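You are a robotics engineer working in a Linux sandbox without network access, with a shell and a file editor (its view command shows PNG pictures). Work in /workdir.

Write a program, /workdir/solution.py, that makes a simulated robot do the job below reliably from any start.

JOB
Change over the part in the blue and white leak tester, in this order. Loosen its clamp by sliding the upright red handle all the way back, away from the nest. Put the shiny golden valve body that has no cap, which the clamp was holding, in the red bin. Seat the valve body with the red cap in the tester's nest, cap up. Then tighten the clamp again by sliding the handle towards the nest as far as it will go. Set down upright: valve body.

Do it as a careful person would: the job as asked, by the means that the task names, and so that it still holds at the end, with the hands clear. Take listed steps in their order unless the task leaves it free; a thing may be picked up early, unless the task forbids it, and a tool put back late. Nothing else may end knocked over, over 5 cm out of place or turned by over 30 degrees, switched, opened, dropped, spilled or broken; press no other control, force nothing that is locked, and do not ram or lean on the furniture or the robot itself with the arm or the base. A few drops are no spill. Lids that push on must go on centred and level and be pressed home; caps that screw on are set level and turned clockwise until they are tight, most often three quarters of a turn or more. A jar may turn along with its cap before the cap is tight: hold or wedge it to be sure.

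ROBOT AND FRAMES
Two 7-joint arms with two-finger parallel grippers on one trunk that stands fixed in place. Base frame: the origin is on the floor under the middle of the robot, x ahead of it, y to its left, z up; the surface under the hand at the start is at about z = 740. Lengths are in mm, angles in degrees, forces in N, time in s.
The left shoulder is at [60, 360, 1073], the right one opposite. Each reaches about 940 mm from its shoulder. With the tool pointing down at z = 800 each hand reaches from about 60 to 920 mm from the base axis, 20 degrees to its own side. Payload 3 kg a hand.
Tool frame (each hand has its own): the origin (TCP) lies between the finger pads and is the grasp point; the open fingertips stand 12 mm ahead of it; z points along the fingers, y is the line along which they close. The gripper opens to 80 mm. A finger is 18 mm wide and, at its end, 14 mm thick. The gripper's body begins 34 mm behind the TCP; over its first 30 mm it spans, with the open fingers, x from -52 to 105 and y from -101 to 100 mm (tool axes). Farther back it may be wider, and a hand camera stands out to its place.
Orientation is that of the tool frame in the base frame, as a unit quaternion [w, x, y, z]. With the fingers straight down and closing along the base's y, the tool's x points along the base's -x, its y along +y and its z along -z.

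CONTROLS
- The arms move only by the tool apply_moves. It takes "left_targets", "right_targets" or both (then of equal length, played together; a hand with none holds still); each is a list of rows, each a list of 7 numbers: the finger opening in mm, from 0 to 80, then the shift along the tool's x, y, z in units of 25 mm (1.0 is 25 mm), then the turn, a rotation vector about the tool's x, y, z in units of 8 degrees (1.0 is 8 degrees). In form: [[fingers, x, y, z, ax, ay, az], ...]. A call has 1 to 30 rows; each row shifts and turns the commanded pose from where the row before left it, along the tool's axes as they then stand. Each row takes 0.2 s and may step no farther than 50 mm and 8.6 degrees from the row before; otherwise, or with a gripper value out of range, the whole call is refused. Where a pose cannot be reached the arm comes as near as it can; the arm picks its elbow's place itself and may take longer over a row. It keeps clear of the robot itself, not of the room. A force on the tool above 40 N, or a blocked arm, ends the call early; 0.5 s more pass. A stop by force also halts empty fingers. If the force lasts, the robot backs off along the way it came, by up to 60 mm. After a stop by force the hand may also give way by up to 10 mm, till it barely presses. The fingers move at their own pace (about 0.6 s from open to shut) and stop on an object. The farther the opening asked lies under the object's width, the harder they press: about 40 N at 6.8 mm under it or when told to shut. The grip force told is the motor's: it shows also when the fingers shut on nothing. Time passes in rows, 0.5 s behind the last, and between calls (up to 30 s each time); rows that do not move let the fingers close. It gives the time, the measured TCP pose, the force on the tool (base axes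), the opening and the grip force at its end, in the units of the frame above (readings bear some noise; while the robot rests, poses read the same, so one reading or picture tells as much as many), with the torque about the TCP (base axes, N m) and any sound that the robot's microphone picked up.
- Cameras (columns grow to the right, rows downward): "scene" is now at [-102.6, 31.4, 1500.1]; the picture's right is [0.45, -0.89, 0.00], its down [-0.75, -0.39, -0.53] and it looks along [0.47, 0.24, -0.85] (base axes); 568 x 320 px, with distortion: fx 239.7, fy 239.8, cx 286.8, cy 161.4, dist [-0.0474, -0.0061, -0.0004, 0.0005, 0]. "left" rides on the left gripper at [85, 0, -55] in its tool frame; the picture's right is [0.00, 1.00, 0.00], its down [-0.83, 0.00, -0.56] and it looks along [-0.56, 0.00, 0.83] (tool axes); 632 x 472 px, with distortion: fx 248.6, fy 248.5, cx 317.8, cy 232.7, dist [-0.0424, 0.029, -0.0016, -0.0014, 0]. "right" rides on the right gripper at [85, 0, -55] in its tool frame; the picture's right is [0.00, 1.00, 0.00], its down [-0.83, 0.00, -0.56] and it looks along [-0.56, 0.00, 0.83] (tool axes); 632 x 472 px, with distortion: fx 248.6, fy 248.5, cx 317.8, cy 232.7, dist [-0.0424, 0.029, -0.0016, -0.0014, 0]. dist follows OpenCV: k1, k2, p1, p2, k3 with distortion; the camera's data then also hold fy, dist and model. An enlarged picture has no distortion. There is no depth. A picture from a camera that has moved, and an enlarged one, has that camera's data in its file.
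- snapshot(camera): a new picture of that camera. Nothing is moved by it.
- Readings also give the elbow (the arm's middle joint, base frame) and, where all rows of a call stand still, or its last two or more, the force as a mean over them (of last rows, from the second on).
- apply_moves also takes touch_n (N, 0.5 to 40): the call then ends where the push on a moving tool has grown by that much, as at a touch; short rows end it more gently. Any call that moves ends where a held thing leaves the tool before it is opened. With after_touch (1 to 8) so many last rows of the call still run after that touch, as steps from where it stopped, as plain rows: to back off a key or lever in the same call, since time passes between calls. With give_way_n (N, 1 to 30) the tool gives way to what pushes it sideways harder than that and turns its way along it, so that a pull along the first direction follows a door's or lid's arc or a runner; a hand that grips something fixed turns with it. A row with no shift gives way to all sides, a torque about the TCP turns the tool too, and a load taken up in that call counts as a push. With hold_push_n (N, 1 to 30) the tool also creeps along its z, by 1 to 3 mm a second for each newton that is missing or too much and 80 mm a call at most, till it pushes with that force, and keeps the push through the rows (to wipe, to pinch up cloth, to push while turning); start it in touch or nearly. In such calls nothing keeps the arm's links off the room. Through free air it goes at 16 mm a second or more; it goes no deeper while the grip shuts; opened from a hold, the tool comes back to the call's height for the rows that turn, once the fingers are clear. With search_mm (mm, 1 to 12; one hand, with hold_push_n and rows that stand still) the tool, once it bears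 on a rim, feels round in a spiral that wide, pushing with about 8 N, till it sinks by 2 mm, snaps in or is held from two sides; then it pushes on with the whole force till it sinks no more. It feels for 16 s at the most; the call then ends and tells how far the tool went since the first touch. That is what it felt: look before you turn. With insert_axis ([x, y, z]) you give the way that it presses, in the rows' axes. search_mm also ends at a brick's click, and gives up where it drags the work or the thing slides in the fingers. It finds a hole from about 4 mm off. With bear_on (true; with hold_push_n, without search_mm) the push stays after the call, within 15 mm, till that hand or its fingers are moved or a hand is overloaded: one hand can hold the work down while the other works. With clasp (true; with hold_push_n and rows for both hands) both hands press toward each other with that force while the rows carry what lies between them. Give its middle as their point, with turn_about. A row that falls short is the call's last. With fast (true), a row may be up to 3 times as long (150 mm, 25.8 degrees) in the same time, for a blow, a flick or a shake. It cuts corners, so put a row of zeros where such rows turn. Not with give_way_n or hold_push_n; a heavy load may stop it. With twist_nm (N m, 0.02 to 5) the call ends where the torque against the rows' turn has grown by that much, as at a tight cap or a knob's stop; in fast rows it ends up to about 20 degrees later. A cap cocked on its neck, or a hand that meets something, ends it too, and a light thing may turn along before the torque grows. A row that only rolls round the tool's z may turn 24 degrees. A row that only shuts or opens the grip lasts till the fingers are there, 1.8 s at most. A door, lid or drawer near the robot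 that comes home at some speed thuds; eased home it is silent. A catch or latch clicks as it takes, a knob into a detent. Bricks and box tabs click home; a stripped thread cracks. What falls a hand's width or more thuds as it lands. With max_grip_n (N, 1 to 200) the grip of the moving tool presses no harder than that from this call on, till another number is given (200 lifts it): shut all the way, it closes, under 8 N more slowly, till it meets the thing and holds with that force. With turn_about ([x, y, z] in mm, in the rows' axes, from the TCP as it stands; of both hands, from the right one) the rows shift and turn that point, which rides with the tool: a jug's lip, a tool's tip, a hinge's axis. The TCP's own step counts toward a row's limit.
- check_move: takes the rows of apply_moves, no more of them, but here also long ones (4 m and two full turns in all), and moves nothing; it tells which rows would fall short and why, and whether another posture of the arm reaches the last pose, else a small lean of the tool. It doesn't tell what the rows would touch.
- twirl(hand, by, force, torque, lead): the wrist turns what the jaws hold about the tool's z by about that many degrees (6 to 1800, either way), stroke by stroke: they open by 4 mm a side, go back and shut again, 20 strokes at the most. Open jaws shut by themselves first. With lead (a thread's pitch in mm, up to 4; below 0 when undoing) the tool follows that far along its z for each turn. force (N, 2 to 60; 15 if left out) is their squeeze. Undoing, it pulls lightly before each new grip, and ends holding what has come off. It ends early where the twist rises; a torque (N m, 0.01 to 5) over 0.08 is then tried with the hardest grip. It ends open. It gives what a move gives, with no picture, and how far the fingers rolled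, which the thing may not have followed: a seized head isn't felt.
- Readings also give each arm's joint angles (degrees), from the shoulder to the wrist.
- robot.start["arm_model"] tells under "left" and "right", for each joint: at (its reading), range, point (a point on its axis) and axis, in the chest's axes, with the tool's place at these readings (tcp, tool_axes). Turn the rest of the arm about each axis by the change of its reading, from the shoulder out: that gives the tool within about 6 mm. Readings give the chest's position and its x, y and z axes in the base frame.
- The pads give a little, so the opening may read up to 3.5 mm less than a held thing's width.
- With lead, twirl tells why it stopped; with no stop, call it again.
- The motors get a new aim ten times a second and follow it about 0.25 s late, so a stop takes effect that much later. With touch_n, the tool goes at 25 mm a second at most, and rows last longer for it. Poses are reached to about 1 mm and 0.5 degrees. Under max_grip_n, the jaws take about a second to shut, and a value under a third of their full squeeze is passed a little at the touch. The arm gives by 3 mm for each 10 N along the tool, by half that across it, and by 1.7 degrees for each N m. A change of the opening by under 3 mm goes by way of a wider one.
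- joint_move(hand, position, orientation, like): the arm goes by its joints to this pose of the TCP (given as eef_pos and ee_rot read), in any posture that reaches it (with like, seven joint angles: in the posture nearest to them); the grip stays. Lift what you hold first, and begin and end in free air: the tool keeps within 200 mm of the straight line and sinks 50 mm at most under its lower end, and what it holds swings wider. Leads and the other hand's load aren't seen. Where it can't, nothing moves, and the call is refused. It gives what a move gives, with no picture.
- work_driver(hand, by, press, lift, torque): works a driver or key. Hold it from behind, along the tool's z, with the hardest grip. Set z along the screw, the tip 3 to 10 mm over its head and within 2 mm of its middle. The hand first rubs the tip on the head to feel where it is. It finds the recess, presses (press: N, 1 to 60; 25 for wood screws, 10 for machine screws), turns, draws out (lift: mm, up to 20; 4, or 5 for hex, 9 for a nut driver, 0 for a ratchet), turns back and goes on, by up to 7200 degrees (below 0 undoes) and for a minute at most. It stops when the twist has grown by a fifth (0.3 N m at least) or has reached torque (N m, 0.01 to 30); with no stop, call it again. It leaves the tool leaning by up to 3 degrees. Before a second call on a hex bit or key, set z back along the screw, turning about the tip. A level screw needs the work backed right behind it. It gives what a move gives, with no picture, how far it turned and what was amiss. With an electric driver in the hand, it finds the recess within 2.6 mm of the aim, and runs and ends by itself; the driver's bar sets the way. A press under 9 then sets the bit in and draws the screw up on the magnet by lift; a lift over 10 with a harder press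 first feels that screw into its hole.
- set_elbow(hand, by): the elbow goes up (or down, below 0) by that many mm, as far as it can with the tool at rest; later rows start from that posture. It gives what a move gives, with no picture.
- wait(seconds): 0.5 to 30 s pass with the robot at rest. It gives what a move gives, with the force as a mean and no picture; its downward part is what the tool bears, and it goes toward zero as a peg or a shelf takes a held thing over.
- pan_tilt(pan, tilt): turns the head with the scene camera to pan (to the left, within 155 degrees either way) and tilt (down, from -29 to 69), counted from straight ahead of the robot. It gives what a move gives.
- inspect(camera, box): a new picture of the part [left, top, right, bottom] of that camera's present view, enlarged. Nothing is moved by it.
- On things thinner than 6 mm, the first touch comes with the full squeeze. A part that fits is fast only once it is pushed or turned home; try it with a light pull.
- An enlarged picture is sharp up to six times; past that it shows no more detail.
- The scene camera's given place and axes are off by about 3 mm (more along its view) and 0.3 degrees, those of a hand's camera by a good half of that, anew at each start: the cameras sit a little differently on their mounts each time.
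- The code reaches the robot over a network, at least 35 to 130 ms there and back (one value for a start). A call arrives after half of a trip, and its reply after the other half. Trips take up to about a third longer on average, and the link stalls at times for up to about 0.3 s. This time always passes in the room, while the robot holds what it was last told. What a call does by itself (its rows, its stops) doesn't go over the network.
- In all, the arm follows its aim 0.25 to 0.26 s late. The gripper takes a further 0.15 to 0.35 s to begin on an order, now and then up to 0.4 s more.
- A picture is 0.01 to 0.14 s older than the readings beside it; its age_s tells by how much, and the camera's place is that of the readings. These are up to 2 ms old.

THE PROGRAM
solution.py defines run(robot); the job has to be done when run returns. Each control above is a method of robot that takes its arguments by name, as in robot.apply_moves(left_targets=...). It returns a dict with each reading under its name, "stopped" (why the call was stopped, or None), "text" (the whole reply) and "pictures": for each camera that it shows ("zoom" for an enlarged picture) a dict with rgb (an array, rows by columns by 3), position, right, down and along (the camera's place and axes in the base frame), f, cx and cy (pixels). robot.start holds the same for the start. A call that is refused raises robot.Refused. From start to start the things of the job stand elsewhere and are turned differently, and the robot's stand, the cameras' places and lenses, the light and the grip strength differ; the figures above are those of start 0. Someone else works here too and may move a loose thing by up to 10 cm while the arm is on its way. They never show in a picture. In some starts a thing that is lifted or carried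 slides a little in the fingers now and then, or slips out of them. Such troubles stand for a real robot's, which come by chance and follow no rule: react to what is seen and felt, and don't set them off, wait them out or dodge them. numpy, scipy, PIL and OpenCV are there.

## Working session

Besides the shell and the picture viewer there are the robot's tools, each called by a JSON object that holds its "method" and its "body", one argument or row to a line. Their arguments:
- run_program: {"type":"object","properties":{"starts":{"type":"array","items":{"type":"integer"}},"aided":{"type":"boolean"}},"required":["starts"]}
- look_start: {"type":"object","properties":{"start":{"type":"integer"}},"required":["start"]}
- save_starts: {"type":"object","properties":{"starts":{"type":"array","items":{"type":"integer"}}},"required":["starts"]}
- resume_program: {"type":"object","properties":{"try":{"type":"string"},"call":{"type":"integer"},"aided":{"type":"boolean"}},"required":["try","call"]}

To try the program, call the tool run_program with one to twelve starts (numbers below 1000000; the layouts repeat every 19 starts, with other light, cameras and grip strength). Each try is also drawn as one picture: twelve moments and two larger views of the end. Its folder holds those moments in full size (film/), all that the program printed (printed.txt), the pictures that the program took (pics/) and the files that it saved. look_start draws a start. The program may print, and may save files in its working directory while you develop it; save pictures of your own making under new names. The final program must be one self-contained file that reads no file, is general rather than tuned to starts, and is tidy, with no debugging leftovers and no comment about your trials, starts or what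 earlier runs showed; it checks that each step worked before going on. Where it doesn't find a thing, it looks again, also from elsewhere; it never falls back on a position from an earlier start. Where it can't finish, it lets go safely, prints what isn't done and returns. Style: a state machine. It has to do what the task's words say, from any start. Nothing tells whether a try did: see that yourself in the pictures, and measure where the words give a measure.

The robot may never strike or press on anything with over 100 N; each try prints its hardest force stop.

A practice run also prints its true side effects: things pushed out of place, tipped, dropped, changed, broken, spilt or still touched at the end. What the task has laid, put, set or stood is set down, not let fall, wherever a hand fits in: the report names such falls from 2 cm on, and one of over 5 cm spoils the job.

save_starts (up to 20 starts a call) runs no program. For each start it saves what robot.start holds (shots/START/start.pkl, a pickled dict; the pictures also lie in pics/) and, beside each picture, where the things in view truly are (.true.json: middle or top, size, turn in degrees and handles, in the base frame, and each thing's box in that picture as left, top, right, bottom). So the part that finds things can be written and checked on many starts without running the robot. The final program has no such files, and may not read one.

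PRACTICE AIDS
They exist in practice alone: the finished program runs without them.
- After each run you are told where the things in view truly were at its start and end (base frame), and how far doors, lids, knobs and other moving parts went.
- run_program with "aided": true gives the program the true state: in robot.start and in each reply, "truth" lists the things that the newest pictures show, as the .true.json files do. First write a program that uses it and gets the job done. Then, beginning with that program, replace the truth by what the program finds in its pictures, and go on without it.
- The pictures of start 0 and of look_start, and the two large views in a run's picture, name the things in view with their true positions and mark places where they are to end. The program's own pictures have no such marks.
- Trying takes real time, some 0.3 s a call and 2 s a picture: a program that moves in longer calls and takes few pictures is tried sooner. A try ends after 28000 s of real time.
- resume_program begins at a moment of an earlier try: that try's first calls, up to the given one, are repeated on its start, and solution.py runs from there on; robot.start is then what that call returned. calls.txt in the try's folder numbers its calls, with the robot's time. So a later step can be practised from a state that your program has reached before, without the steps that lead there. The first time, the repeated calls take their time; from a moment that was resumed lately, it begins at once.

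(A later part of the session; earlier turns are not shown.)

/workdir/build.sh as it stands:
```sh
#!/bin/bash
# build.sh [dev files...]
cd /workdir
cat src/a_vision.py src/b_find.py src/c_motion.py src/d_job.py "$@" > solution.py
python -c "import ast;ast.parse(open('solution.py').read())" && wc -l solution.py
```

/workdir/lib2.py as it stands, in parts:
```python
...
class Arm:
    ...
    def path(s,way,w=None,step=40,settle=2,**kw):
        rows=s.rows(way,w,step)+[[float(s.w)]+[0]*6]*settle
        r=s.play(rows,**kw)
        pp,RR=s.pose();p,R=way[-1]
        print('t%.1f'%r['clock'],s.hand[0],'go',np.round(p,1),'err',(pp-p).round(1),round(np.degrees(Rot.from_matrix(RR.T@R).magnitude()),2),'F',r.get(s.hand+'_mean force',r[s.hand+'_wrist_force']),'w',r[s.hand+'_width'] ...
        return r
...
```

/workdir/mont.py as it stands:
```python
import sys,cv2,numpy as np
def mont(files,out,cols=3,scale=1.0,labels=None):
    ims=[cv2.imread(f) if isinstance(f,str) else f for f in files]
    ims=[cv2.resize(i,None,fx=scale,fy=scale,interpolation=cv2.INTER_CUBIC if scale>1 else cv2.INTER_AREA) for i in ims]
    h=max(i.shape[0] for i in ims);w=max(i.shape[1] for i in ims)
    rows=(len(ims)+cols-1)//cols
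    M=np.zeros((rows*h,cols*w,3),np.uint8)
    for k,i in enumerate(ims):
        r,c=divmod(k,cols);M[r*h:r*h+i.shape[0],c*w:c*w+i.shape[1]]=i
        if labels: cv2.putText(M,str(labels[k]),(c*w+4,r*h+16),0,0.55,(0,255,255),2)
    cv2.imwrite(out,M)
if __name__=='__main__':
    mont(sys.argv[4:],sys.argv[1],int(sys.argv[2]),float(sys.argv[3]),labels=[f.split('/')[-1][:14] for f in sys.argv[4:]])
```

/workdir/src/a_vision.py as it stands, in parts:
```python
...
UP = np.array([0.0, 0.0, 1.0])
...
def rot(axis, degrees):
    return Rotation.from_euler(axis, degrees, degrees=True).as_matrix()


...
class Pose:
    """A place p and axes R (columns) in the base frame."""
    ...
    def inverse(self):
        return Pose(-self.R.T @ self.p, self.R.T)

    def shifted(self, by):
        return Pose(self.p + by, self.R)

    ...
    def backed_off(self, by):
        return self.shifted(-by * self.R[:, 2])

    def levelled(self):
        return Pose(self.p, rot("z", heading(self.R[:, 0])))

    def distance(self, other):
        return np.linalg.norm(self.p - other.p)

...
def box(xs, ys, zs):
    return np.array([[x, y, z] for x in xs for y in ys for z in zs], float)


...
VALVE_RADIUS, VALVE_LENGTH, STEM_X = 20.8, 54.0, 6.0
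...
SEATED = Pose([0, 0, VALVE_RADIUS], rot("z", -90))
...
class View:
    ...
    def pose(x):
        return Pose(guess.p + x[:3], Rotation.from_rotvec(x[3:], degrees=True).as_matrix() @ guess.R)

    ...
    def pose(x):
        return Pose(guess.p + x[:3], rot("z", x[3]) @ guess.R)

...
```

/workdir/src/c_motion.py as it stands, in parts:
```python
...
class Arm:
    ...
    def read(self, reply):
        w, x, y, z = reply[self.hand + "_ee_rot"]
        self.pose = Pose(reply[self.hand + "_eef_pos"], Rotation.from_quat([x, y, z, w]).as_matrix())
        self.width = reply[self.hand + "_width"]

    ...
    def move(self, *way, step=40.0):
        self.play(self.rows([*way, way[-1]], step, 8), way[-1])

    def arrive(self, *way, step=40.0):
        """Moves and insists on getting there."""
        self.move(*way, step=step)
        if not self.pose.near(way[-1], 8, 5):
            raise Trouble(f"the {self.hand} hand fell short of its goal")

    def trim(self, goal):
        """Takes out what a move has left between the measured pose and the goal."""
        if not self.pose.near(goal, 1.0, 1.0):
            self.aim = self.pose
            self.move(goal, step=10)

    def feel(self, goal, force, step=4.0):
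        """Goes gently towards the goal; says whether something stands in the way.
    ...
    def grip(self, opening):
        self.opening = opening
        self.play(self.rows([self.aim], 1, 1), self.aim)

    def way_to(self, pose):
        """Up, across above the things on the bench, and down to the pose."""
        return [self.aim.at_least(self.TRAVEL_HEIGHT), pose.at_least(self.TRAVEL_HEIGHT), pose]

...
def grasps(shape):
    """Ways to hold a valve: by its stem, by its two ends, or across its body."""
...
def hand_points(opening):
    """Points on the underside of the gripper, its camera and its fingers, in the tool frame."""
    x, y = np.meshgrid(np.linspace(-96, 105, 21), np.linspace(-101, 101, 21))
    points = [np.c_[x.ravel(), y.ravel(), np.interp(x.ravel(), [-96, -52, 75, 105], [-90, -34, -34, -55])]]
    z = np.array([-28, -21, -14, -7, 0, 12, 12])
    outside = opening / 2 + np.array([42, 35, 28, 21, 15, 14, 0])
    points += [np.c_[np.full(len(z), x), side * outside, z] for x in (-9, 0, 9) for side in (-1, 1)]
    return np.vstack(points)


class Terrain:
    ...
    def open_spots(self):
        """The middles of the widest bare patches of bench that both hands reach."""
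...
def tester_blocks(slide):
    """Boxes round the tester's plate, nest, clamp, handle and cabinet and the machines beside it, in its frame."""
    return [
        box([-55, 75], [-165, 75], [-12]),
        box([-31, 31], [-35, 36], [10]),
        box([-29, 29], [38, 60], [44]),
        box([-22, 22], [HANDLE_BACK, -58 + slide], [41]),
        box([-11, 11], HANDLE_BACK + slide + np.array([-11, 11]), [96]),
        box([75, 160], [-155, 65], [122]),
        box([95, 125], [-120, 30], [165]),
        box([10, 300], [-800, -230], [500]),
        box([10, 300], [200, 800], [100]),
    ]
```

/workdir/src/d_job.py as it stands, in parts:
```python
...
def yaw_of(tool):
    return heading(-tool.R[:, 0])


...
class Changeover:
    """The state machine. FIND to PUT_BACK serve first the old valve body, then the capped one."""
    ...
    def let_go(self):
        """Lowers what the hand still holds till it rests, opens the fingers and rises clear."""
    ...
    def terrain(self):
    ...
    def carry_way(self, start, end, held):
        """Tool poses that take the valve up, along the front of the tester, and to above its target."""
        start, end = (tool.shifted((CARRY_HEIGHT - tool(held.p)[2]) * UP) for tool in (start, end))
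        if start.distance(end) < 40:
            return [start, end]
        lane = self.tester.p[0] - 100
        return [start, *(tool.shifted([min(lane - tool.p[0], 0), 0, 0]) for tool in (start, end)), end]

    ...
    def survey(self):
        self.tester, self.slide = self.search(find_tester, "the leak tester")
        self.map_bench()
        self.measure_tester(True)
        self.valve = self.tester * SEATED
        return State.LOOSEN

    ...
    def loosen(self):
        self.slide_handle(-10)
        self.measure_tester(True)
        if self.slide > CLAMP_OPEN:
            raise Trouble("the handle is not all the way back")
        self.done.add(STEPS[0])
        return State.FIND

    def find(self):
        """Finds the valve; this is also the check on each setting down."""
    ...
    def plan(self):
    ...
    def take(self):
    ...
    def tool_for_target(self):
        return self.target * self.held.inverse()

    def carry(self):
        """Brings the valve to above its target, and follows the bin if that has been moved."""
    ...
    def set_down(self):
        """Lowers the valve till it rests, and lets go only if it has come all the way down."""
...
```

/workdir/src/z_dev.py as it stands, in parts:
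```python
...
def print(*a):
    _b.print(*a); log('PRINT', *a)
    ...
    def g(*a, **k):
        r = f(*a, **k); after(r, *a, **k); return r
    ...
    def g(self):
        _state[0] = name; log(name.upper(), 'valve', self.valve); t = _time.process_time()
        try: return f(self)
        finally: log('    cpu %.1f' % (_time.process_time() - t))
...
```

```bash
cd /workdir; cat src/d_job.py; cat src/z_dev.py; cat exp.py
```

```text
# ---------------------------------------------------------------- the job

class State(Enum):
    SURVEY = auto()
    LOOSEN = auto()
    FIND = auto()
    PLAN = auto()
    GRASP = auto()
    CARRY = auto()
    SET_DOWN = auto()
    PUT_BACK = auto()
    TIGHTEN = auto()
    DONE = auto()


STEPS = ("loosen the clamp", "put the old valve body in the red bin",
         "seat the capped valve body in the nest", "tighten the clamp")
OVERVIEWS = ((520, 60), (410, -110), (420, 220), (590, -110), (600, 180))
CARRY_HEIGHT = BENCH + BIN_HEIGHT + 43  # of the valve's middle
CLAMP_OPEN, CLAMP_TIGHT = 1.5, 30.5  # the travel with the handle right back, and with the seals on the valve


def yaw_of(tool):
    return heading(-tool.R[:, 0])


def lean_of(tool):
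    return 180 - tool.tilt


class Changeover:
    """The state machine. FIND to PUT_BACK serve first the old valve body, then the capped one."""

    def __init__(self, robot):
        self.robot = robot
        self.left, self.right = Arm(robot, "left"), Arm(robot, "right")
        self.arm = self.right
        self.tester = self.slide = self.bin = None
        self.clutter = []
        self.shape = BARE_VALVE  # the valve being dealt with
        self.valve = None  # its pose when last seen
        self.grasp = self.target = None
        self.held = None  # its pose in the tool frame while the hand has it
        self.misses = 0
        self.done = set()

    def run(self):
        # For each state: what it does, where to go on after trouble, and how often it may run for one valve.
        table = {
            State.SURVEY: (self.survey, State.SURVEY, 3),
            State.LOOSEN: (self.loosen, State.LOOSEN, 4),
            State.FIND: (self.find, State.FIND, 16),
            State.PLAN: (self.plan, State.FIND, 12),
            State.GRASP: (self.take, State.FIND, 12),
            State.CARRY: (self.carry, State.PUT_BACK, 30),
            State.SET_DOWN: (self.set_down, State.PUT_BACK, 20),
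            State.PUT_BACK: (self.put_back, State.FIND, 10),
            State.TIGHTEN: (self.tighten, State.TIGHTEN, 4),
        }
        state, visits = State.SURVEY, Counter()
        while state is not State.DONE:
            action, fallback, limit = table[state]
            visit = (state, self.shape is BARE_VALVE)
            visits[visit] += 1
            if visits[visit] > limit:
                self.let_go()
                break
            try:
                state = action()
            except (Trouble, self.robot.Refused) as trouble:
                print(f"{state.name}: {trouble}")
                state = fallback
                if state is not State.PUT_BACK:
                    self.let_go()
        missing = [step for step in STEPS if step not in self.done]
        print("Not done: " + "; ".join(missing) if missing else "The changeover is done.")

    def let_go(self):
        """Lowers what the hand still holds till it rests, opens the fingers and rises clear."""
        arm = self.arm
        try:
            if self.held is not None:
                self.valve = arm.pose * self.held
                if self.holding():
                    arm.feel(arm.aim.shifted([0, 0, BENCH + VALVE_RADIUS - 5 - self.valve.p[2]]), 4)
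        except (Trouble, self.robot.Refused) as trouble:
            print(f"While setting down: {trouble}")
        self.held = None
        try:
            if arm.opening == 0:
                arm.grip(min(arm.width + 14, 80.0))
            away = arm.aim.backed_off(30) if arm.aim.p[2] < arm.TRAVEL_HEIGHT - 30 else arm.aim
            arm.move(away, away.at_least(arm.TRAVEL_HEIGHT), step=20)
        except (Trouble, self.robot.Refused) as trouble:
            print(f"While letting go: {trouble}")

    def use(self, arm):
        """Makes this the working arm and parks the other."""
        if arm is not self.arm:
            self.arm.arrive(*self.arm.way_to(self.arm.parking))
            self.arm = arm

    # ------------------------------------------------------------ looking

    def overviews(self):
        """Pictures of the bench from above, one place after another."""
        for x, y in OVERVIEWS:
            self.use(self.left)
            yield self.arm.look_from(Pose([x, y, BENCH + 340], rot("y", 10) @ DOWN))

    def search(self, finder, name):
        for view in self.overviews():
            found = finder(view)
            if found is not None:
                return found
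        raise Trouble(f"{name} is not in sight")

    def map_bench(self):
        self.clutter = find_clutter(next(self.overviews()))
        self.bin = self.search(find_bin, "the red bin")

    def measure_tester(self, loaded):
        """Looks closely at the tester for its pose and the clamp's travel, and returns the picture."""
        self.use(self.left)
        for place in ([-50, -45, 170], [-80, -70, 200], [-110, -20, 180]):
            view = self.arm.look_from(self.tester * Pose(place, DOWN))
            tester, slide, match = fit_tester([view], self.tester, self.slide, loaded)
            if match > 0.6:
                self.tester, self.slide = tester, slide
                return view
        raise Trouble("the tester cannot be made out from close by")

    def examine(self, place):
        """Looks at a place at a slant and from above; the valve's pose if it is there."""
        above = Pose([min(place[0] + 50, self.tester.p[0] - 40), place[1], BENCH + 190], DOWN)
        if self.arm.spare_reach(above) < -40:
            self.use(max(self.left, self.right, key=lambda arm: arm.spare_reach(above)))
        views = [self.arm.look_from(pose) for pose in (above.shifted([-130, 0, 0]), above)]
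        self.bin = find_bin(views[1]) or self.bin
        return find_valve(*views, self.shape, place)

    def pick_out_valve(self, view):
        """Examines the shiny things that an overview shows, the likeliest first."""
        near = self.valve.p if self.valve else view.origin
        spots = [patch.spot for patch in shiny_patches(view, near) if patch.spot[0] < self.tester.p[0] + 100]
        for spot in sorted(spots, key=lambda spot: identify_valve([view], self.shape, spot) is None)[:2]:
            valve = self.examine(spot)
            if valve is not None:
                return valve
        return None

    def in_bin(self, valve):
        x, y, z = self.bin.inverse()(valve.p)
        return max(abs(x), abs(y)) < 45 and z < BIN_HEIGHT - 15

    def seated(self, valve):
        x, y, z = self.tester.inverse()(valve.p) - SEATED.p
        skew = angle(valve.R[:, 0], self.tester.R[:, 1])
        return abs(x) < 3.5 and abs(y) < 5 and abs(z) < 2.5 and valve.tilt < 7 and min(skew, 180 - skew) < 7

    def holding(self):
        return self.arm.opening == 0 and abs(self.arm.width - self.grasp.width) < 5

    def look_at_load(self):
        """Measures how the valve sits in the fingers; returns the picture with the valve masked out."""
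        if not self.holding():
            raise Trouble("the valve body has left the fingers")
        view = self.arm.look()
        valve, match = fit_pose([view], self.shape, view.tool * self.held, [3, 3, 6, 4, 4, 8], (20, 14) + REACHES)
        if match > 0.5:
            self.held = view.tool.inverse() * valve
        view.hide(view.tool(self.held(points_of(self.shape))))
        return view

    def look_round_for_bin(self):
        """Looks for the bin from a little higher up, with the valve in the hand."""
        start = self.arm.aim
        for shift in ([-60, 0, 110], [30, 0, 110], [0, 90, 110], [-30, -90, 110]):
            self.arm.move(start.shifted(shift), step=25)
            found = find_bin(self.look_at_load())
            if found is not None:
                return found
        raise Trouble("the red bin is not in sight")

    # ------------------------------------------------------------ planning

    def terrain(self):
        terrain = Terrain(self.tester.p[2] - NEST_HEIGHT)
        for block in tester_blocks(self.slide):
            terrain.add(self.tester(block))
        terrain.add(self.bin(points_of(BIN)), hollow=True)
        for corners in self.clutter:
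            if np.linalg.norm(corners[:, :2] - self.valve.p[:2], axis=1).max() > 75:
                terrain.add(corners)
        return terrain

    def targets(self, terrain):
        """Poses to set the valve down in, with costs: at its destination, else on the bench to grasp it anew."""
        yaws = [self.tester.R @ SEATED.R @ rot("z", yaw) for yaw in (0, -30, 30, -60, 60, -90, 90, -135, 135, 180)]
        if self.shape is CAPPED_VALVE:
            targets = [(0, self.tester * SEATED)]
        else:
            offsets = (0, -8, 8, -16, 16)
            targets = [(np.hypot(x, y), Pose(self.bin([x, y, BIN_FLOOR + VALVE_RADIUS]), R))
                       for x in offsets for y in offsets for R in yaws]
        for rank, spot in enumerate(terrain.open_spots()):
            for R in yaws:
                cost = 300 + 10 * rank + 0.4 * angle(R[:, 0], yaws[0][:, 0])
                targets += [(cost + 4 * abs(roll), Pose(spot + VALVE_RADIUS * UP, R @ rot("x", roll)))
                            for roll in (0, -60, 60, -107, 107)]
        return sorted(targets, key=lambda target: target[0])

    @staticmethod
    def strain(arm, tool, opening, terrain):
        """How awkward a tool pose is; infinite if it is out of reach or there is no room for the hand."""
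        if lean_of(tool) > 52 or abs(yaw_of(tool)) > 100 or arm.spare_reach(tool) < 0:
            return np.inf
        if terrain.clearance(tool(hand_points(opening))) < 2:
            return np.inf
        return 0.2 * abs(yaw_of(tool)) + lean_of(tool) ** 2 / 60

    def places_for(self, arm, grasp, terrain, targets):
        """The targets that suit a grasp as (cost, target), the best first."""
        places = []
        for cost, target in targets:
            if len(places) >= 6 and cost > places[0][0] + 60:
                break
            cost += self.strain(arm, target * grasp.pose, grasp.opening, terrain)
            if cost < np.inf:
                places.append((cost, target))
        return sorted(places, key=lambda option: option[0])

    def carry_way(self, start, end, held):
        """Tool poses that take the valve up, along the front of the tester, and to above its target."""
        start, end = (tool.shifted((CARRY_HEIGHT - tool(held.p)[2]) * UP) for tool in (start, end))
        if start.distance(end) < 40:
            return [start, end]
        lane = self.tester.p[0] - 100
        return [start, *(tool.shifted([min(lane - tool.p[0], 0), 0, 0]) for tool in (start, end)), end]

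    def choose_grasp(self):
        """Picks the arm, the grasp and the target; says whether there is any."""
        terrain = self.terrain()
        targets = self.targets(terrain)
        picks = [(grasp.cost + 40 * (arm is not self.arm) + self.strain(arm, self.valve * grasp.pose, grasp.opening, terrain),
                  arm, grasp) for arm in (self.left, self.right) for grasp in grasps(self.shape)]
        options = []
        for cost, arm, grasp in sorted(picks, key=lambda pick: pick[0]):
            if cost == np.inf or len(options) >= 6 and cost > min(option[0] for option in options) + 60:
                break
            options += [(cost + more, arm, grasp, target)
                        for more, target in self.places_for(arm, grasp, terrain, targets)[:6]]
        for _, arm, grasp, target in sorted(options, key=lambda option: option[0])[:40]:
            self.use(arm)
            pick, put = self.valve * grasp.pose, target * grasp.pose
            if arm.reaches([*arm.way_to(pick), *self.carry_way(pick, put, grasp.pose.inverse()), put]):
                self.grasp, self.target = grasp, target
                return True
        return False

    # ------------------------------------------------------------ states

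    def survey(self):
        self.tester, self.slide = self.search(find_tester, "the leak tester")
        self.map_bench()
        self.measure_tester(True)
        self.valve = self.tester * SEATED
        return State.LOOSEN

    def slide_handle(self, to):
        """Grips the handle and slides it towards this travel till it meets its stop."""
        self.use(self.left)
        arm = self.arm

        def at(slide):
            return self.tester * Pose([0, HANDLE_BACK + slide, 82], rot("y", -25) @ DOWN)

        arm.opening = 50.0
        arm.arrive(*arm.way_to(at(self.slide).backed_off(75)), at(self.slide).backed_off(35))
        if arm.feel(at(self.slide), 10, 8):
            raise Trouble("something is in the way of the handle")
        arm.grip(0)
        if abs(arm.width - 22) > 4:
            raise Trouble("the fingers missed the handle")
        arm.feel(at(to), 15)
        self.slide = self.tester.inverse()(arm.pose.p)[1] - HANDLE_BACK
        arm.grip(50.0)
        arm.move(arm.aim.backed_off(75))

    def loosen(self):
        self.slide_handle(-10)
        self.measure_tester(True)
        if self.slide > CLAMP_OPEN:
            raise Trouble("the handle is not all the way back")
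        self.done.add(STEPS[0])
        return State.FIND

    def find(self):
        """Finds the valve; this is also the check on each setting down."""
        valve = self.examine(self.valve.p) if self.valve else None
        self.valve = valve or self.search(self.pick_out_valve, "the valve body")
        if self.shape is CAPPED_VALVE:
            if self.seated(self.valve):
                self.done.add(STEPS[2])
                return State.TIGHTEN
        elif self.in_bin(self.valve) and self.valve.tilt < 15:
            self.done.add(STEPS[1])
            return self.turn_to_capped_valve()
        return State.PLAN

    def turn_to_capped_valve(self):
        self.shape, self.valve = CAPPED_VALVE, None
        return State.FIND

    def plan(self):
        if self.valve.tilt < 8:
            self.valve = self.valve.levelled()
            if self.choose_grasp():
                return State.GRASP
        self.map_bench()
        if self.choose_grasp():
            return State.GRASP
        if self.shape is BARE_VALVE and self.in_bin(self.valve):
            print("The old valve body lies in the red bin, where the hand has no room to stand it upright.")
            return self.turn_to_capped_valve()
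        raise Trouble("there is no room to grasp the valve body")

    def take(self):
        arm, grasp = self.arm, self.grasp
        gap = 62 - np.linalg.norm(grasp.pose.p)
        above = (self.valve * grasp.pose).backed_off(gap)
        arm.opening = grasp.opening
        arm.arrive(*arm.way_to(above.backed_off(40)), above)
        valve, match = fit_pose([arm.look()], self.shape, self.valve, [6, 6, 1.5, 2, 2, 8])
        if match < 0.55 or not valve.near(self.valve, 6, 10):
            raise Trouble("the valve body is no longer where it was seen")
        self.valve = valve.levelled() if valve.tilt < 6 else valve
        tool = self.valve * grasp.pose
        arm.trim(tool.backed_off(gap))
        if arm.feel(tool, 3):
            if arm.pose.distance(tool) > 5:
                raise Trouble("the fingers met something short of the valve body")
            arm.move(arm.aim.backed_off(1))
        arm.grip(0)
        self.held = arm.pose.inverse() * self.valve
        if not self.holding():
            self.held = None
            raise Trouble("the fingers missed the valve body")
        return State.CARRY

    def tool_for_target(self):
        return self.target * self.held.inverse()

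    def carry(self):
        """Brings the valve to above its target, and follows the bin if that has been moved."""
        way = self.carry_way(self.arm.aim, self.tool_for_target(), self.held)
        self.arm.arrive(way[0], step=15)
        self.arm.arrive(*way[1:], step=25)
        view = self.look_at_load()
        if not self.in_bin(self.target):
            return State.SET_DOWN
        planned, self.bin = self.bin, find_bin(view) or self.look_round_for_bin()
        if self.bin.distance(planned) < 6:
            return State.SET_DOWN
        terrain = self.terrain()
        places = self.places_for(self.arm, self.grasp._replace(pose=self.held.inverse()), terrain, self.targets(terrain))
        if not places:
            raise Trouble("there is no place to set the valve body down")
        self.target = places[0][1]
        return State.CARRY

    def set_down(self):
        """Lowers the valve till it rests, and lets go only if it has come all the way down."""
        arm = self.arm
        arm.trim(self.tool_for_target().shifted((CARRY_HEIGHT - self.target.p[2]) * UP))
        if not arm.feel(self.tool_for_target().shifted(18 * UP), 6, 5):
            self.look_at_load()
            arm.trim(self.tool_for_target().shifted(18 * UP))
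            arm.feel(self.tool_for_target().shifted(-10 * UP), 4, 3)
        self.look_at_load()
        valve = arm.pose * self.held
        if valve.p[2] > self.target.p[2] + 4:
            self.misses += 1
            if self.misses % 3 == 0:
                raise Trouble("the valve body keeps touching above its place")
            return State.CARRY
        self.valve, self.held = valve, None
        self.let_go()
        return State.FIND

    def put_back(self):
        """After trouble on the way, takes the valve back to where it stood if the hand still has it."""
        if self.holding() and self.target is not self.valve:
            self.target = self.valve
            return State.CARRY
        self.let_go()
        return State.FIND

    def tighten(self):
        self.slide_handle(45)
        view = self.measure_tester(True)
        valve, match = fit_pose([view], CAPPED_VALVE, self.valve.shifted(2 * self.tester.R[:, 1]), [3, 3, 1, 3, 3, 3])
        if match < 0.6 or not self.seated(valve):
            print("TIGHTEN: the valve body is no longer seated")
            self.done.discard(STEPS[2])
            return State.LOOSEN
        if self.slide < CLAMP_TIGHT:
            raise Trouble("the clamp is not tight")
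        self.done.add(STEPS[3])
        return State.DONE


def run(robot):
    Changeover(robot).run()


# ---- development logging
import pickle as _pickle, builtins as _b, time as _time
_log = open('log.txt', 'w'); _shots = []; _clock = [0.0]; _state = ['']
def _f(v):
    if isinstance(v, Pose):
        return '(%s yaw %.1f tilt %.1f)' % (np.round(v.p, 1), heading(v.R[:, 0]), v.tilt)
    if isinstance(v, (tuple, list)): return '[' + ', '.join(map(_f, v)) + ']'
    if isinstance(v, (float, np.floating)): return '%.2f' % v
    return str(v)
def log(*a): _b.print('%6.1f' % _clock[0], *map(_f, a), file=_log, flush=True)
def print(*a):
    _b.print(*a); log('PRINT', *a)
def _wrap(owner, name, after):
    f = getattr(owner, name) if owner else globals()[name]
    def g(*a, **k):
        r = f(*a, **k); after(r, *a, **k); return r
    setattr(owner, name, g) if owner else globals().__setitem__(name, g)
def _read(r, arm, reply):
    _clock[0] = reply['clock']; arm.last = reply
_wrap(Arm, 'read', _read)
_wrap(Arm, 'play', lambda r, arm, rows, goal, **k: log('   ', arm.hand[0], len(rows), 'to', np.round(goal.p, 1), 'yaw %.0f lean %.0f' % (yaw_of(goal), lean_of(goal)), 'err', np.round(arm.pose.p - goal.p, 1), 'w', arm.width, 'F', arm.last[arm.hand + '_wrist_force'], 'TOUCH' if r else '', arm.last.get('sound', '')))
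_n_looks = [0]
def _looked(v, arm):
    _n_looks[0] += 1; log("    look", _n_looks[0], np.round(np.median(arm.mount_errors, 0), 1) if arm.mount_errors else None)
_wrap(Arm, "look", _looked)
_wrap(None, 'fit_valve', lambda r, views, shape, c: log('    fit_valve', len(views), 'capped' if shape is CAPPED_VALVE else 'bare', r))
_wrap(None, 'fit_tester', lambda r, *a: log('    tester', r))
_wrap(None, 'find_bin', lambda r, *a: log('    bin', r))
_fp = fit_pose
def fit_pose(views, shape, guess, leeway, *a):
    r = _fp(views, shape, guess, leeway, *a)
    if (shape is BARE_VALVE or shape is CAPPED_VALVE) and leeway[0] < 10: log('    valve fit', r, 'moved', np.round(r[0].p - guess.p, 1))
    return r
_wrap(Changeover, 'choose_grasp', lambda r, c: log('    chose', r, c.arm.hand, *( (c.grasp.opening, 'pick yaw %.0f lean %.0f' % (yaw_of(c.valve * c.grasp.pose), lean_of(c.valve * c.grasp.pose)), 'target', c.target, 'put yaw %.0f lean %.0f' % (yaw_of(c.target * c.grasp.pose), lean_of(c.target * c.grasp.pose))) if r else ())))
def _staged(name):
    f = getattr(Changeover, name)
    def g(self):
        _state[0] = name; log(name.upper(), 'valve', self.valve); t = _time.process_time()
        try: return f(self)
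        finally: log('    cpu %.1f' % (_time.process_time() - t))
    setattr(Changeover, name, g)
for _n in 'survey loosen find plan take carry set_down put_back tighten'.split(): _staged(_n)
def tv(robot,tag,name='cracked valve body'):
    r=robot.snapshot(camera='left')
    t=[t for t in r['truth'] if t['name']==name]
    print(tag,[{k:x[k] for k in('centre','yaw','tilt')} for x in t],[k for k in r] if tag=='held' else '')
def run(robot):
    r=robot.wait(seconds=0.5);r['pictures']=robot.snapshot(camera='left')['pictures'];r['arm_model']=robot.start['arm_model'];robot.start=r
    a=Arm(robot,'left');a.opening=0.0
    tv(robot,'held')
    a.grip(31.0);tv(robot,'open')
    robot.wait(seconds=1);tv(robot,'1s')
    a.move(a.aim.backed_off(30),step=20);tv(robot,'backed')
```

```bash
cd /workdir; cat dbg.py; cat data.py; ls runs; cat runs/010*/log.txt | sed -n 1,140p
```

```text
import sys;sys.path.insert(0,'src')
from data import *
from mont import mont
import glob
for f in sorted(glob.glob('/workdir/src/[ab]_*.py')):exec(open(f).read())
def mkview(x,hide=True):
    T=Pose(*x['tcp']);v=View(x['pic'],T)
    if hide:
        for p in finger_shape(x['width']):v.hide(T(p))
    return v
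def draw(v,parts=(),maps=False,crop=None,s=2):
    im=v.rgb[:,:,::-1].clip(0,255).astype(np.uint8).copy()
    if maps:
        m=v.maps;im=(np.dstack([m['green']+0.4*m['white'],m['gold']+0.4*m['white'],m['red']+m['gold']+0.4*m['white']]).clip(0,1)*255*(0.4+0.6*v.free[...,None])).astype(np.uint8)
    im=cv2.resize(im,None,fx=s,fy=s,interpolation=cv2.INTER_CUBIC)
    for i,a,b,sh,n in outline(v,parts):
        P=v.project(parts[i].points);sp=P[a]*(1-sh)+P[b]*sh
        for p in sp:cv2.circle(im,tuple(int(t) for t in ((p+0.5)*s-0.5).round()),1,(0,255,0),-1)
    if crop:im=im[int(crop[1]*s):int(crop[3]*s),int(crop[0]*s):int(crop[2]*s)]
    return im[::-1,::-1].copy()
def true_tester(x):return Pose(x['truth']['leak tester nest']['top'],np.eye(3))
def true_valve(x,name):
    t=x['truth'][name];R=rot('z',t['yaw']);return Pose(np.array(t['centre'])-[0,0,6.4],R)
def true_bin(x):
    t=x['truth']['scrap bin'];return Pose(np.array(t['centre'])-[0,0,30],rot('z',t['yaw']))
import pickle,glob,re
def shots(tags=None,runs=('004','005')):
    out=[]
    for r in runs:
        for f in sorted(glob.glob(f'/workdir/runs/{r}_start*/shots.pkl'),key=lambda f:int(re.search(r'start(\d+)',f).group(1))):
            s=int(re.search(r'start(\d+)',f).group(1))
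            for x in pickle.load(open(f,'rb')):
                if tags is None or x['tag'] in tags:x['start']=s;out.append(x)
    return out
002_start1
003_start1
004_start0
004_start16
004_start18
005_start2
005_start3
005_start4
005_start5
005_start6
005_start7
005_start8
005_start9
006_start1
007_start1
008_start4
009_start4
010_start19
011_start19
012_start19
   0.0 SURVEY valve None
   3.0     r 12 to [ 400. -480. 1120.] yaw -0 lean 0 err [-1.1  0.9 -0.7] w 79.60 F [0.00, 0.00, 0.20]  
   5.2     l 8 to [ 520.   60. 1080.] yaw -0 lean 10 err [-1.5  0.7  0. ] w 79.40 F [0.50, -0.30, 0.00]  
   5.2     look 1 [ 2.   0.  -0.1]
   5.2     tester [([788.5 185.6 769. ] yaw -0.2 tilt 0.0), 26.61, 0.93]
   6.8     l 4 to [ 520.   60. 1080.] yaw -0 lean 10 err [-1.6  0.9  0. ] w 79.40 F [-0.40, -1.00, 0.30]  
   6.8     look 2 [ 1.9  0.1 -0.1]
   8.3     l 4 to [ 520.   60. 1080.] yaw -0 lean 10 err [-1.6  1.   0. ] w 79.40 F [0.10, -0.20, 1.00]  
   8.3     look 3 [ 2.   0.1 -0.1]
   8.3     bin ([521.3 -12.8 738.6] yaw 42.2 tilt 0.0)
  11.1     l 10 to [738.4 140.8 939. ] yaw -0 lean 0 err [0.2 1.  0.2] w 79.40 F [0.40, 0.10, 0.90]  
  11.1     look 4 [ 2.   0.1 -0.1]
  11.1     tester [([789.7 184.5 768.5] yaw 0.0 tilt 0.0), 27.14, 0.93]
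  11.1     cpu 0.5
  11.1 LOOSEN valve ([789.7 184.5 789.3] yaw -90.0 tilt 0.0)
  14.0     l 8 to [775.   53.7 882.2] yaw 0 lean 25 err [-0.2  0.3 -1.5] w 50.10 F [0.60, -0.30, 0.40]  
  16.0     l 5 to [789.8  53.7 850.5] yaw 0 lean 25 err [-0.1  0.7 -0.1] w 50.10 F [-0.60, -0.30, 0.30]  
  17.7     l 1 to [789.8  53.7 850.5] yaw 0 lean 25 err [-0.2  0.9 -0. ] w 22.00 F [0.50, -0.20, 0.60]  
  20.5     l 10 to [789.9  16.5 850.5] yaw 0 lean 25 err [-0.2 10.4  0.1] w 22.00 F [-1.20, 2.80, 0.80] TOUCH 
  21.8     l 3 to [789.9  16.5 850.5] yaw 0 lean 25 err [-0.2 10.4  0.1] w 22.00 F [-1.10, 2.10, 1.50] TOUCH 
  23.2     l 1 to [789.7  26.9 850.6] yaw 0 lean 25 err [-0.1 -0.1  0. ] w 49.90 F [-0.20, -0.10, 0.90]  
  24.4     l 3 to [758.2  26.7 918.7] yaw 0 lean 25 err [-0.1  0.3 -0.5] w 49.90 F [-0.70, -0.50, 0.00]  
  26.4     l 7 to [739.8 139.5 938.5] yaw 0 lean 0 err [ 0.3 -0.1 -0.9] w 79.80 F [-0.60, 0.30, 0.10]  
  26.4     look 5 [ 2.   0.  -0.1]
  26.4     tester [([789.7 184.6 768.6] yaw 0.0 tilt 0.0), 0.09, 0.95]
  26.4     cpu 0.1
  26.4 FIND valve ([789.7 184.5 789.3] yaw -90.0 tilt 0.0)
  28.6     l 7 to [619.7 184.5 930. ] yaw -0 lean 0 err [ 1.3  1.8 -0.4] w 79.80 F [-0.60, -1.00, 0.10]  
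  28.6     look 6 [ 2.   0.  -0.1]
  30.7     l 7 to [749.7 184.5 930. ] yaw -0 lean 0 err [ 1.9  0.1 -0.5] w 79.80 F [0.30, 0.00, 0.40]  
  30.7     look 7 [ 2.   0.  -0.1]
  30.7     bin None
  30.7     fit_valve 2 bare [([790.7 185.1 786.8] yaw -89.8 tilt 2.1), 0.89]
  30.7     fit_valve 2 capped [([790.5 184.9 787.2] yaw -90.6 tilt 119.3), 0.81]
  30.7     cpu 0.4
  30.7 PLAN valve ([790.7 185.1 786.8] yaw -89.8 tilt 2.1)
  30.7     chose True left 30.70 pick yaw 0 lean 15 target ([521.3 -12.8 763.4] yaw -90.0 tilt 0.0) put yaw 0 lean 15
  30.7     cpu 0.1
  30.7 TAKE valve ([790.7 185.1 786.8] yaw -89.8 tilt 0.0)
  33.9     l 7 to [782.  179.1 847.2] yaw 0 lean 15 err [ 2.5 -1.  -0.9] w 30.80 F [-0.30, 0.20, 0.40]  
  33.9     look 8 [ 2.   0.  -0.1]
  33.9     valve fit [([790.3 184.9 788.6] yaw -90.3 tilt 0.4), 0.87] moved [-0.3 -0.2  1.9]
  35.0     l 2 to [781.6 179.  849.1] yaw -0 lean 15 err [-0.5 -0.3  0.4] w 30.80 F [-0.10, -0.30, -0.80]  
  37.6     l 8 to [789.  178.9 821.4] yaw -0 lean 15 err [-0.2  0.5  2.4] w 30.80 F [-0.50, 0.10, 0.20] TOUCH 
  38.7     l 1 to [789.  178.9 821.4] yaw -0 lean 15 err [-0.1  0.4  2.4] w 30.80 F [-1.10, -0.10, 0.10] TOUCH 
  39.7     l 2 to [788.6 179.3 824.8] yaw -0 lean 15 err [-0.1  0.3  0.1] w 30.80 F [-0.60, -0.60, 0.30]  
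  40.9     l 1 to [788.6 179.3 824.8] yaw -0 lean 15 err [-0.1  0.3  0.2] w 17.10 F [0.70, -0.10, 0.50]  
  40.9     cpu 0.1
  40.9 CARRY valve ([790.3 184.9 788.6] yaw -90.3 tilt 0.0)
  42.5     l 5 to [788.6 179.3 879.4] yaw -0 lean 15 err [-1.   0.4 -0.4] w 17.10 F [-1.50, 0.70, -2.10]  
  46.5     l 17 to [519.5 -18.1 879.4] yaw 0 lean 15 err [-1.  -0.1 -1.2] w 17.10 F [0.50, 1.30, -2.50]  
  46.5     look 9 [ 2.   0.  -0.1]
  46.5     valve fit [([520.5 -12.8 842. ] yaw -90.7 tilt 2.2), 0.94] moved [0.2 0.3 0.1]
  46.5     bin ([521.4 -15.  739.5] yaw 42.0 tilt 0.1)
  46.5     cpu 0.1
  46.5 SET_DOWN valve ([790.3 184.9 788.6] yaw -90.3 tilt 0.0)
  47.7     l 2 to [520.6 -19.  879.2] yaw 0 lean 13 err [ 0.   0.3 -0.4] w 17.10 F [0.70, 0.40, -2.90]  
  50.9     l 13 to [520.6 -19.  817.6] yaw 0 lean 13 err [-0.6 -1.3  0. ] w 17.10 F [0.60, -1.00, -3.20]  
  50.9     look 10 [ 2.   0.  -0.1]
  50.9     valve fit [([520.6 -14.4 782.8] yaw -89.0 tilt 2.5), 0.91] moved [-0.7  0.1  1. ]
  52.0     l 2 to [522.4 -19.1 816.6] yaw -0 lean 11 err [ 0.7  0.6 -0.1] w 17.10 F [0.10, 0.00, -2.60]  
  54.1     l 10 to [522.4 -19.1 788.6] yaw -0 lean 11 err [ 0.9  0.6 12.6] w 17.10 F [0.80, 0.30, -2.90] TOUCH 
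  55.2     l 5 to [522.4 -19.1 788.6] yaw -0 lean 11 err [ 0.8  0.6 12.6] w 17.10 F [1.00, 0.20, -2.00] TOUCH 
  55.2     look 11 [ 2.   0.  -0.1]
  55.2     valve fit [([522.  -12.8 766.6] yaw -91.4 tilt 3.4), 0.80] moved [ 0.  -0.3  0.6]
  56.5     l 1 to [523.2 -18.5 801.2] yaw -0 lean 11 err [0.2 0.9 0.2] w 31.20 F [0.50, 0.60, 0.30]  
  58.7     l 8 to [517.5 -18.7 920. ] yaw -0 lean 11 err [ 0.7 -0.4  0.1] w 31.20 F [0.50, -0.20, -0.10]  
  58.7     cpu 0.1
  58.7 FIND valve ([522.  -12.6 766.6] yaw -91.5 tilt 3.4)
  60.9     l 5 to [442.  -12.6 930. ] yaw -0 lean 0 err [-0.8 -0.7  0.6] w 79.90 F [0.90, 0.10, -0.30]  
  60.9     look 12 [2.  0.  0.1]
  63.0     l 7 to [572.  -12.6 930. ] yaw -0 lean 0 err [-0.4 -0.6  0.3] w 79.90 F [-0.40, 0.00, -0.20]  
  63.0     look 13 [2. 0. 0.]
  63.0     bin ([520.3 -14.5 738.7] yaw 42.2 tilt 0.0)
  63.0     fit_valve 2 bare [([487.6 -11.7 764.9] yaw -95.7 tilt 97.3), 0.81]
  63.0     fit_valve 2 capped [([487.3 -11.5 765.6] yaw -95.7 tilt 105.2), 0.72]
  63.0     cpu 0.5
  63.0 PLAN valve ([487.6 -11.7 764.9] yaw -95.7 tilt 97.3)
  65.8     l 8 to [ 520.   60. 1080.] yaw -0 lean 10 err [-0.7 -1.5  0.9] w 79.90 F [-0.50, -0.20, 0.80]  
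  65.8     look 14 [2. 0. 0.]
  67.3     l 4 to [ 520.   60. 1080.] yaw -0 lean 10 err [-0.5 -1.7  0.9] w 79.90 F [-0.70, 0.30, 0.80]  
  67.3     look 15 [2. 0. 0.]
  67.3     bin ([519.5 -12.6 738.7] yaw 42.6 tilt 0.0)
  67.3     chose False left
  67.3 PRINT The old valve body lies in the red bin, where the hand has no room to stand it upright.
  67.3     cpu 0.2
  67.3 FIND valve None
  68.9     l 4 to [ 520.   60. 1080.] yaw -0 lean 10 err [-0.5 -1.7  0.9] w 79.90 F [-0.40, 0.20, 0.00]  
  68.9     look 16 [1.9 0.  0. ]
  68.9     fit_valve 1 capped [([449.4 132.5 751.8] yaw -89.4 tilt 0.7), 0.87]
  68.9     fit_valve 1 bare [([449.6 131.6 754.7] yaw -90.3 tilt 5.5), 0.81]
  68.9     fit_valve 1 capped [([486.9 -12.9 762.4] yaw 86.6 tilt 104.8), 0.70]
  68.9     fit_valve 1 bare [([479.8 -11.1 762.3] yaw -118.5 tilt 61.7), 0.70]
  68.9     fit_valve 1 capped [([ 566.2 -324.8  763.4] yaw 41.8 tilt 109.5), 0.28]
  68.9     fit_valve 1 bare [([ 568.1 -326.7  763.8] yaw 161.6 tilt 108.5), 0.34]
  72.1     l 9 to [368.5 131.6 930. ] yaw -0 lean 0 err [ 0.5 -1.   1. ] w 79.90 F [-0.50, 0.20, -0.20]  
  72.1     look 17 [1.9 0.  0. ]
  74.2     l 7 to [498.5 131.6 930. ] yaw -0 lean 0 err [ 0.3 -0.9  0.9] w 79.90 F [-0.10, 0.10, -0.10]  
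  74.2     look 18 [1.9 0.  0. ]
  74.2     bin ([521.9 -16.2 737.9] yaw 42.2 tilt 0.1)
  74.2     fit_valve 2 capped [([451.  129.7 759.2] yaw -89.8 tilt 0.4), 0.84]
  74.2     fit_valve 2 bare [([451.1 129.3 758.7] yaw -89.7 tilt 3.9), 0.71]
  74.2     cpu 1.2
  74.2 PLAN valve ([451.  129.7 759.2] yaw -89.8 tilt 0.4)
  74.2     chose True left 37.30 pick yaw 0 lean 15 target ([789.7 184.6 789.4] yaw -90.0 tilt 0.0) put yaw 0 lean 15
  74.2     cpu 0.0
  74.2 TAKE valve ([451.  129.7 759.2] yaw -89.8 tilt 0.0)
  77.6     l 8 to [442.3 123.7 819.8] yaw 0 lean 15 err [ 0.1 -0.2  1. ] w 37.10 F [0.00, 0.40, -0.10]  
  77.6     look 19 [1.9 0.  0. ]
  77.6     valve fit [([451.1 130.  760.1] yaw -90.4 tilt 0.1), 0.85] moved [0.1 0.3 0.9]
  79.8     l 7 to [448.8 124.  796.2] yaw -0 lean 15 err [ 0.1 -0.3  0.1] w 37.10 F [-0.20, -0.40, -0.10]  
  81.0     l 1 to [448.8 124.  796.2] yaw -0 lean 15 err [ 0.1 -0.4  0.1] w 24.50 F [-0.20, -1.10, -0.90]  
  81.0     cpu 0.1
  81.0 CARRY valve ([451.1 130.  760.1] yaw -90.4 tilt 0.0)
  83.0     l 7 to [448.8 124.  879.3] yaw -0 lean 15 err [-0.  -1.3  0.4] w 24.50 F [-0.10, 0.20, -3.30]  
  86.7     l 16 to [787.5 178.2 879.2] yaw -0 lean 15 err [-0.4 -1.4  1.3] w 24.50 F [0.30, 1.00, -2.70]  
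  86.7     look 20 [1.9 0.  0. ]
  86.7     valve fit [([789.3 182.7 845. ] yaw -89.6 tilt 1.1), 0.92] moved [-0.2 -0.2  0.6]
  86.7     cpu 0.1
  86.7 SET_DOWN valve ([451.1 130.  760.1] yaw -90.4 tilt 0.0)
  87.9     l 2 to [788.1 178.6 878.7] yaw -1 lean 14 err [ 0.2 -0.7  0.2] w 24.50 F [0.60, 0.30, -3.00]  
  90.1     l 8 to [788.1 178.6 843.1] yaw -1 lean 14 err [ 0.2 -0.6  0.2] w 24.50 F [-0.90, 0.30, -2.00]  
  90.1     look 21 [1.9 0.  0. ]
  90.1     valve fit [([789.6 183.9 807.6] yaw -90.3 tilt 0.4), 0.88] moved [-0.2 -0.   0.1]
  92.5     l 10 to [788.2 178.8 815. ] yaw -1 lean 15 err [-0.1 -0.6  9.6] w 24.50 F [-0.30, 0.70, -3.60] TOUCH 
  93.6     l 4 to [788.2 178.8 815. ] yaw -1 lean 15 err [ 0.1 -0.6  9.7] w 24.50 F [-0.30, -0.10, -2.60] TOUCH 
  93.6     look 22 [1.9 0.  0. ]
  93.6     valve fit [([788.9 183.9 789.3] yaw -90.5 tilt 0.9), 0.93] moved [-1.   0.2  0.4]
  95.2     l 1 to [788.3 178.2 824.7] yaw -1 lean 14 err [-0.1 -0.1 -0.1] w 38.60 F [-0.20, 1.10, 0.40]  
  97.2     l 7 to [780.9 178.6 920. ] yaw -1 lean 14 err [-0.9 -1.9 -0.4] w 38.60 F [0.10, -0.20, 0.10]  
  97.2     cpu 0.1
  97.2 FIND valve ([788.5 184.1 789.4] yaw -90.4 tilt 0.9)
  99.8     l 8 to [619.7 184.1 930. ] yaw -0 lean 0 err [-1.8 -1.7 -1.8] w 80.10 F [-0.30, 0.10, 0.00]  
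  99.8     look 23 [2. 0. 0.]
 101.9     l 7 to [749.7 184.1 930. ] yaw -0 lean 0 err [-1.2 -1.1 -1. ] w 80.10 F [-0.20, -0.30, 0.40]  
 101.9     look 24 [2. 0. 0.]
 101.9     bin None
 101.9     fit_valve 2 capped [([789.3 183.7 788.1] yaw -89.1 tilt 1.8), 0.89]
 101.9     fit_valve 2 bare [([789.6 183.6 787.6] yaw -90.1 tilt 120.0), 0.82]
 101.9     cpu 0.4
```

```bash
cd /workdir
python - <<'E'
import re
p='src/c_motion.py';s=open(p).read()
s=s.replace("np.linspace(-96, 105, 21)","np.linspace(-85, 105, 20)").replace("[-96, -52, 75, 105], [-90, -34, -34, -55]","[-85, -52, 75, 105], [-90, -34, -34, -55]")
s=s.replace("box([95, 125], [-120, 30], [165])","box([100, 125], [-120, 30], [165])")
open(p,'w').write(s)
E
cat > exp.py <<'E'

def tv(c,name='cracked valve body'):
    r=c.robot.snapshot(camera=c.arm.hand)
    t=[t for t in r['truth'] if t['name']==name]
    return t[0] if t else None
def fmt(t): return None if t is None else (t['centre'],t['yaw'],t['tilt'])
def fz(c):
    r=c.robot.wait(seconds=0.6); c.arm.read(r); return r[c.arm.hand+'_mean force'] if c.arm.hand+'_mean force' in r else r[c.arm.hand+'_wrist_force']
def run(robot):
    c=Changeover(robot)
    c.survey();c.loosen();c.find();c.plan();c.take()
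    arm=c.arm
    spot=c.terrain().open_spots()[0]
    up=Pose(spot+VALVE_RADIUS*UP,c.tester.R@SEATED.R)
    _t=c.targets
    c.targets=lambda terrain:[t for t in _t(terrain) if t[0]>=300]
    print('spot',spot,'grasp',c.grasp.pose.tilt)
    for roll,press in [(0,0),(3,0),(-3,0),(5,0),(-5,0),(7,0),(-7,0),(7,6),(-7,6),(10,0),(-10,0),(14,0),(-14,0)]:
        c.target=Pose(up.p,up.R@rot('x',roll))
        way=c.carry_way(arm.aim,c.tool_for_target(),c.held)
        if arm.aim.distance(way[-1])>150:
            arm.arrive(way[0],step=15);arm.arrive(*way[1:],step=25)
        else: arm.move(arm.aim.shifted(15*UP),step=10)
        arm.move(c.tool_for_target().shifted(12*UP),step=10)
        f0=fz(c)
        arm.feel(c.tool_for_target().shifted(-10*UP),4,3)
        f1=fz(c)
        if press:
            arm.move(arm.aim.shifted(-2.5*UP),step=1)
        f2=fz(c)
        a=fmt(tv(c))
        arm.grip(31.0);b=fmt(tv(c));robot.wait(seconds=1.5);d=fmt(tv(c))
        arm.move(arm.aim.backed_off(30),step=20);robot.wait(seconds=2);t=tv(c)
        print('roll',roll,'press',press,'Fz',f0[2],f1[2],f2[2],'held',a,'open',b[2],d[2],'end',fmt(t))
        c.held=None
        if t['tilt']>12:
            c.valve=Pose(t['centre'],np.eye(3));c.let_go()
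            for k in range(5):
                c.find()
                if c.valve.tilt<12:break
                c.plan();c.take();c.carry();c.set_down();print('   righting',fmt(tv(c)))
            c.valve=c.valve.levelled()
            above=(c.valve*g0.pose).backed_off(30)
        else:
            g0=c.grasp
            c.valve=Pose(np.array(t['centre'])-[0,0,6.4],rot('z',t['yaw']))
        c.grasp=g0 if abs(yaw_of(c.valve*g0.pose))<90 else [g for g in grasps(c.shape) if g.cost==0 and abs(yaw_of(c.valve*g.pose))<90][0]
        arm.opening=31.0
        tool=c.valve*c.grasp.pose
        if arm.aim.distance(tool)>60: arm.move(*arm.way_to(tool.backed_off(30)))
        arm.move(tool.backed_off(25));arm.trim(tool.backed_off(25))
        if arm.feel(tool,3):arm.move(arm.aim.backed_off(1))
        arm.grip(0);c.held=arm.pose.inverse()*c.valve
        up=Pose(up.p,c.valve.R)
E
./build.sh src/z_dev.py exp.py
```

```text
1159 solution.py
```

{"method": "run_program", "body": {
  "starts": [1],
  "aided": true
}}

```text
start 1: the program crashed; ended at 155 s after 162 calls; force stops 0; side effects: none; picture: runs/013_start1/film.png
truly, at the start (base frame, mm): tester clamp middle [740.0, 45.0, 811.0], slid to 27.0 (shut 0.0, open 35.0); cracked valve body middle [740.0, 135.0, 795.0], turned -90.0 degrees; scrap bin middle [396.0, -59.0, 770.0], turned 19.0 degrees; capped valve body middle [400.0, 80.0, 767.0], turned -90.0 degrees; leak tester nest top [740.0, 135.0, 768.0], turned -90.0 degrees; finished parts tray middle [555.0, 200.0, 750.0], turned -90.0 degrees; brass valve blank middle [595.0, 400.0, 771.0], turned -88.0 degrees; rework bin middle [530.0, -250.0, 770.0], turned -88.0 degrees; press ram middle [800.0, -190.0, 966.0], slid to 0.0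 (shut 0.0, open 42.0); press lever middle [812.0, -240.0, 1095.0], turned to -0.0 degrees (shut 0.0, open 100.0); brass valve blank middle [525.0, 470.0, 771.0], turned -96.0 degrees; red dust cap middle [400.0, 74.0, 791.0], turned -90.0 degrees; blank tray middle [560.0, 470.0, 750.0], turned -90.0 degrees; marking punch middle [800.0, -190.0, 867.0], slid to -0.0 (shut 0.0, open 5.0); air valve lever middle [850.0, 124.0, 924.0], turned to 0.0 degrees (shut 0.0, open 90.0); bench scale tare button middle [739.0, 425.0, 759.0], slid to -0.0 (shut 0.0, open 2.0)
truly, at the end (base frame, mm): tester clamp middle [740.0, 18.0, 811.0], slid to -0.0 (shut 0.0, open 35.0); cracked valve body middle [417.0, 219.0, 759.0], turned -91.0 degrees; scrap bin middle [396.0, -59.0, 770.0], turned 19.0 degrees; capped valve body middle [400.0, 80.0, 767.0], turned -90.0 degrees; leak tester nest top [740.0, 135.0, 768.0], turned -90.0 degrees; red dust cap middle [400.0, 74.0, 791.0], turned -90.0 degrees; finished parts tray middle [555.0, 200.0, 750.0], turned -90.0 degrees; brass valve blank middle [595.0, 400.0, 771.0], turned -88.0 degrees; brass valve blank middle [525.0, 470.0, 771.0], turned -96.0 degrees; blank tray middle [560.0, 470.0, 750.0], turned -90.0 degrees; small spray bottle middle [300.0, -640.0, 852.0], turned 80.0 degrees; brass valve blank middle [525.0, 540.0, 771.0], turned -86.0 degrees; sponge middle [530.0, -430.0, 756.0]; oil jug middle [620.0, -615.0, 812.0], turned 10.0 degrees; brass valve blank middle [595.0, 540.0, 771.0], turned 93.0 degrees; bench scale tare button middle [739.0, 425.0, 759.0], slid to -0.0 (shut 0.0, open 2.0)
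truly, parts that move: tester clamp slides from 0 (shut) to 35 (open) mm: 27 at the start, -0 to 27.4 on the way, -0 at the end; press ram slides from 0 (shut) to 42 (open) mm: 0 at the start, 0 to 0 on the way, 0 at the end; press lever turns from 0 (shut) to 100 (open) degrees: -0 at the start, -0 to -0 on the way, -0 at the end; marking punch slides from 0 (shut) to 5 (open) mm: -0 at the start, -0 to -0 on the way, -0 at the end; air valve lever turns from 0 (shut) to 90 (open) degrees: 0 at the start, 0 to 0 on the way, 0 at the end; bench scale tare button slides from 0 (shut) to 2 (open) mm: -0 at the start, -0 to -0 on the way, -0 at the end; test button slides from 0 (shut) to 4 (open) mm: -0 at the start, -0 to -0 on the way, -0 at the end
spot [360.         220.         740.50715601] grasp 165.00000000000003
roll 0 press 0 Fz -2.73 -2.9 -2.68 held ([359.0, 220.0, 768.0], -89.0, 0) open 0 0 end ([359.0, 220.0, 767.0], -89.0, 0)
roll 3 press 0 Fz -2.56 -3.03 -2.86 held ([360.0, 220.0, 768.0], -89.0, 2) open 0 0 end ([361.0, 220.0, 767.0], -89.0, 0)
roll -3 press 0 Fz -2.96 -2.88 -2.66 held ([361.0, 219.0, 768.0], -89.0, 3) open 0 0 end ([359.0, 219.0, 767.0], -89.0, 0)
roll 5 press 0 Fz -2.83 -2.93 -2.79 held ([359.0, 220.0, 768.0], -89.0, 5) open 115 115 end ([417.0, 219.0, 759.0], -91.0, 115)
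Traceback (most recent call last):
  File "solution.py", line 1144, in run
    c.find()
    ~~~~~~^^
  File "solution.py", line 1102, in g
    try: return f(self)
                ~^^^^^^
  File "solution.py", line 948, in find
    self.valve = valve or self.search(self.pick_out_valve, "the valve body")
                          ~~~~~~~~~~~^^^^^^^^^^^^^^^^^^^^^^^^^^^^^^^^^^^^^^^
  File "solution.py", line 763, in search
    raise Trouble(f"{name} is not in sight")
<run_path>.Trouble: the valve body is not in sight
```

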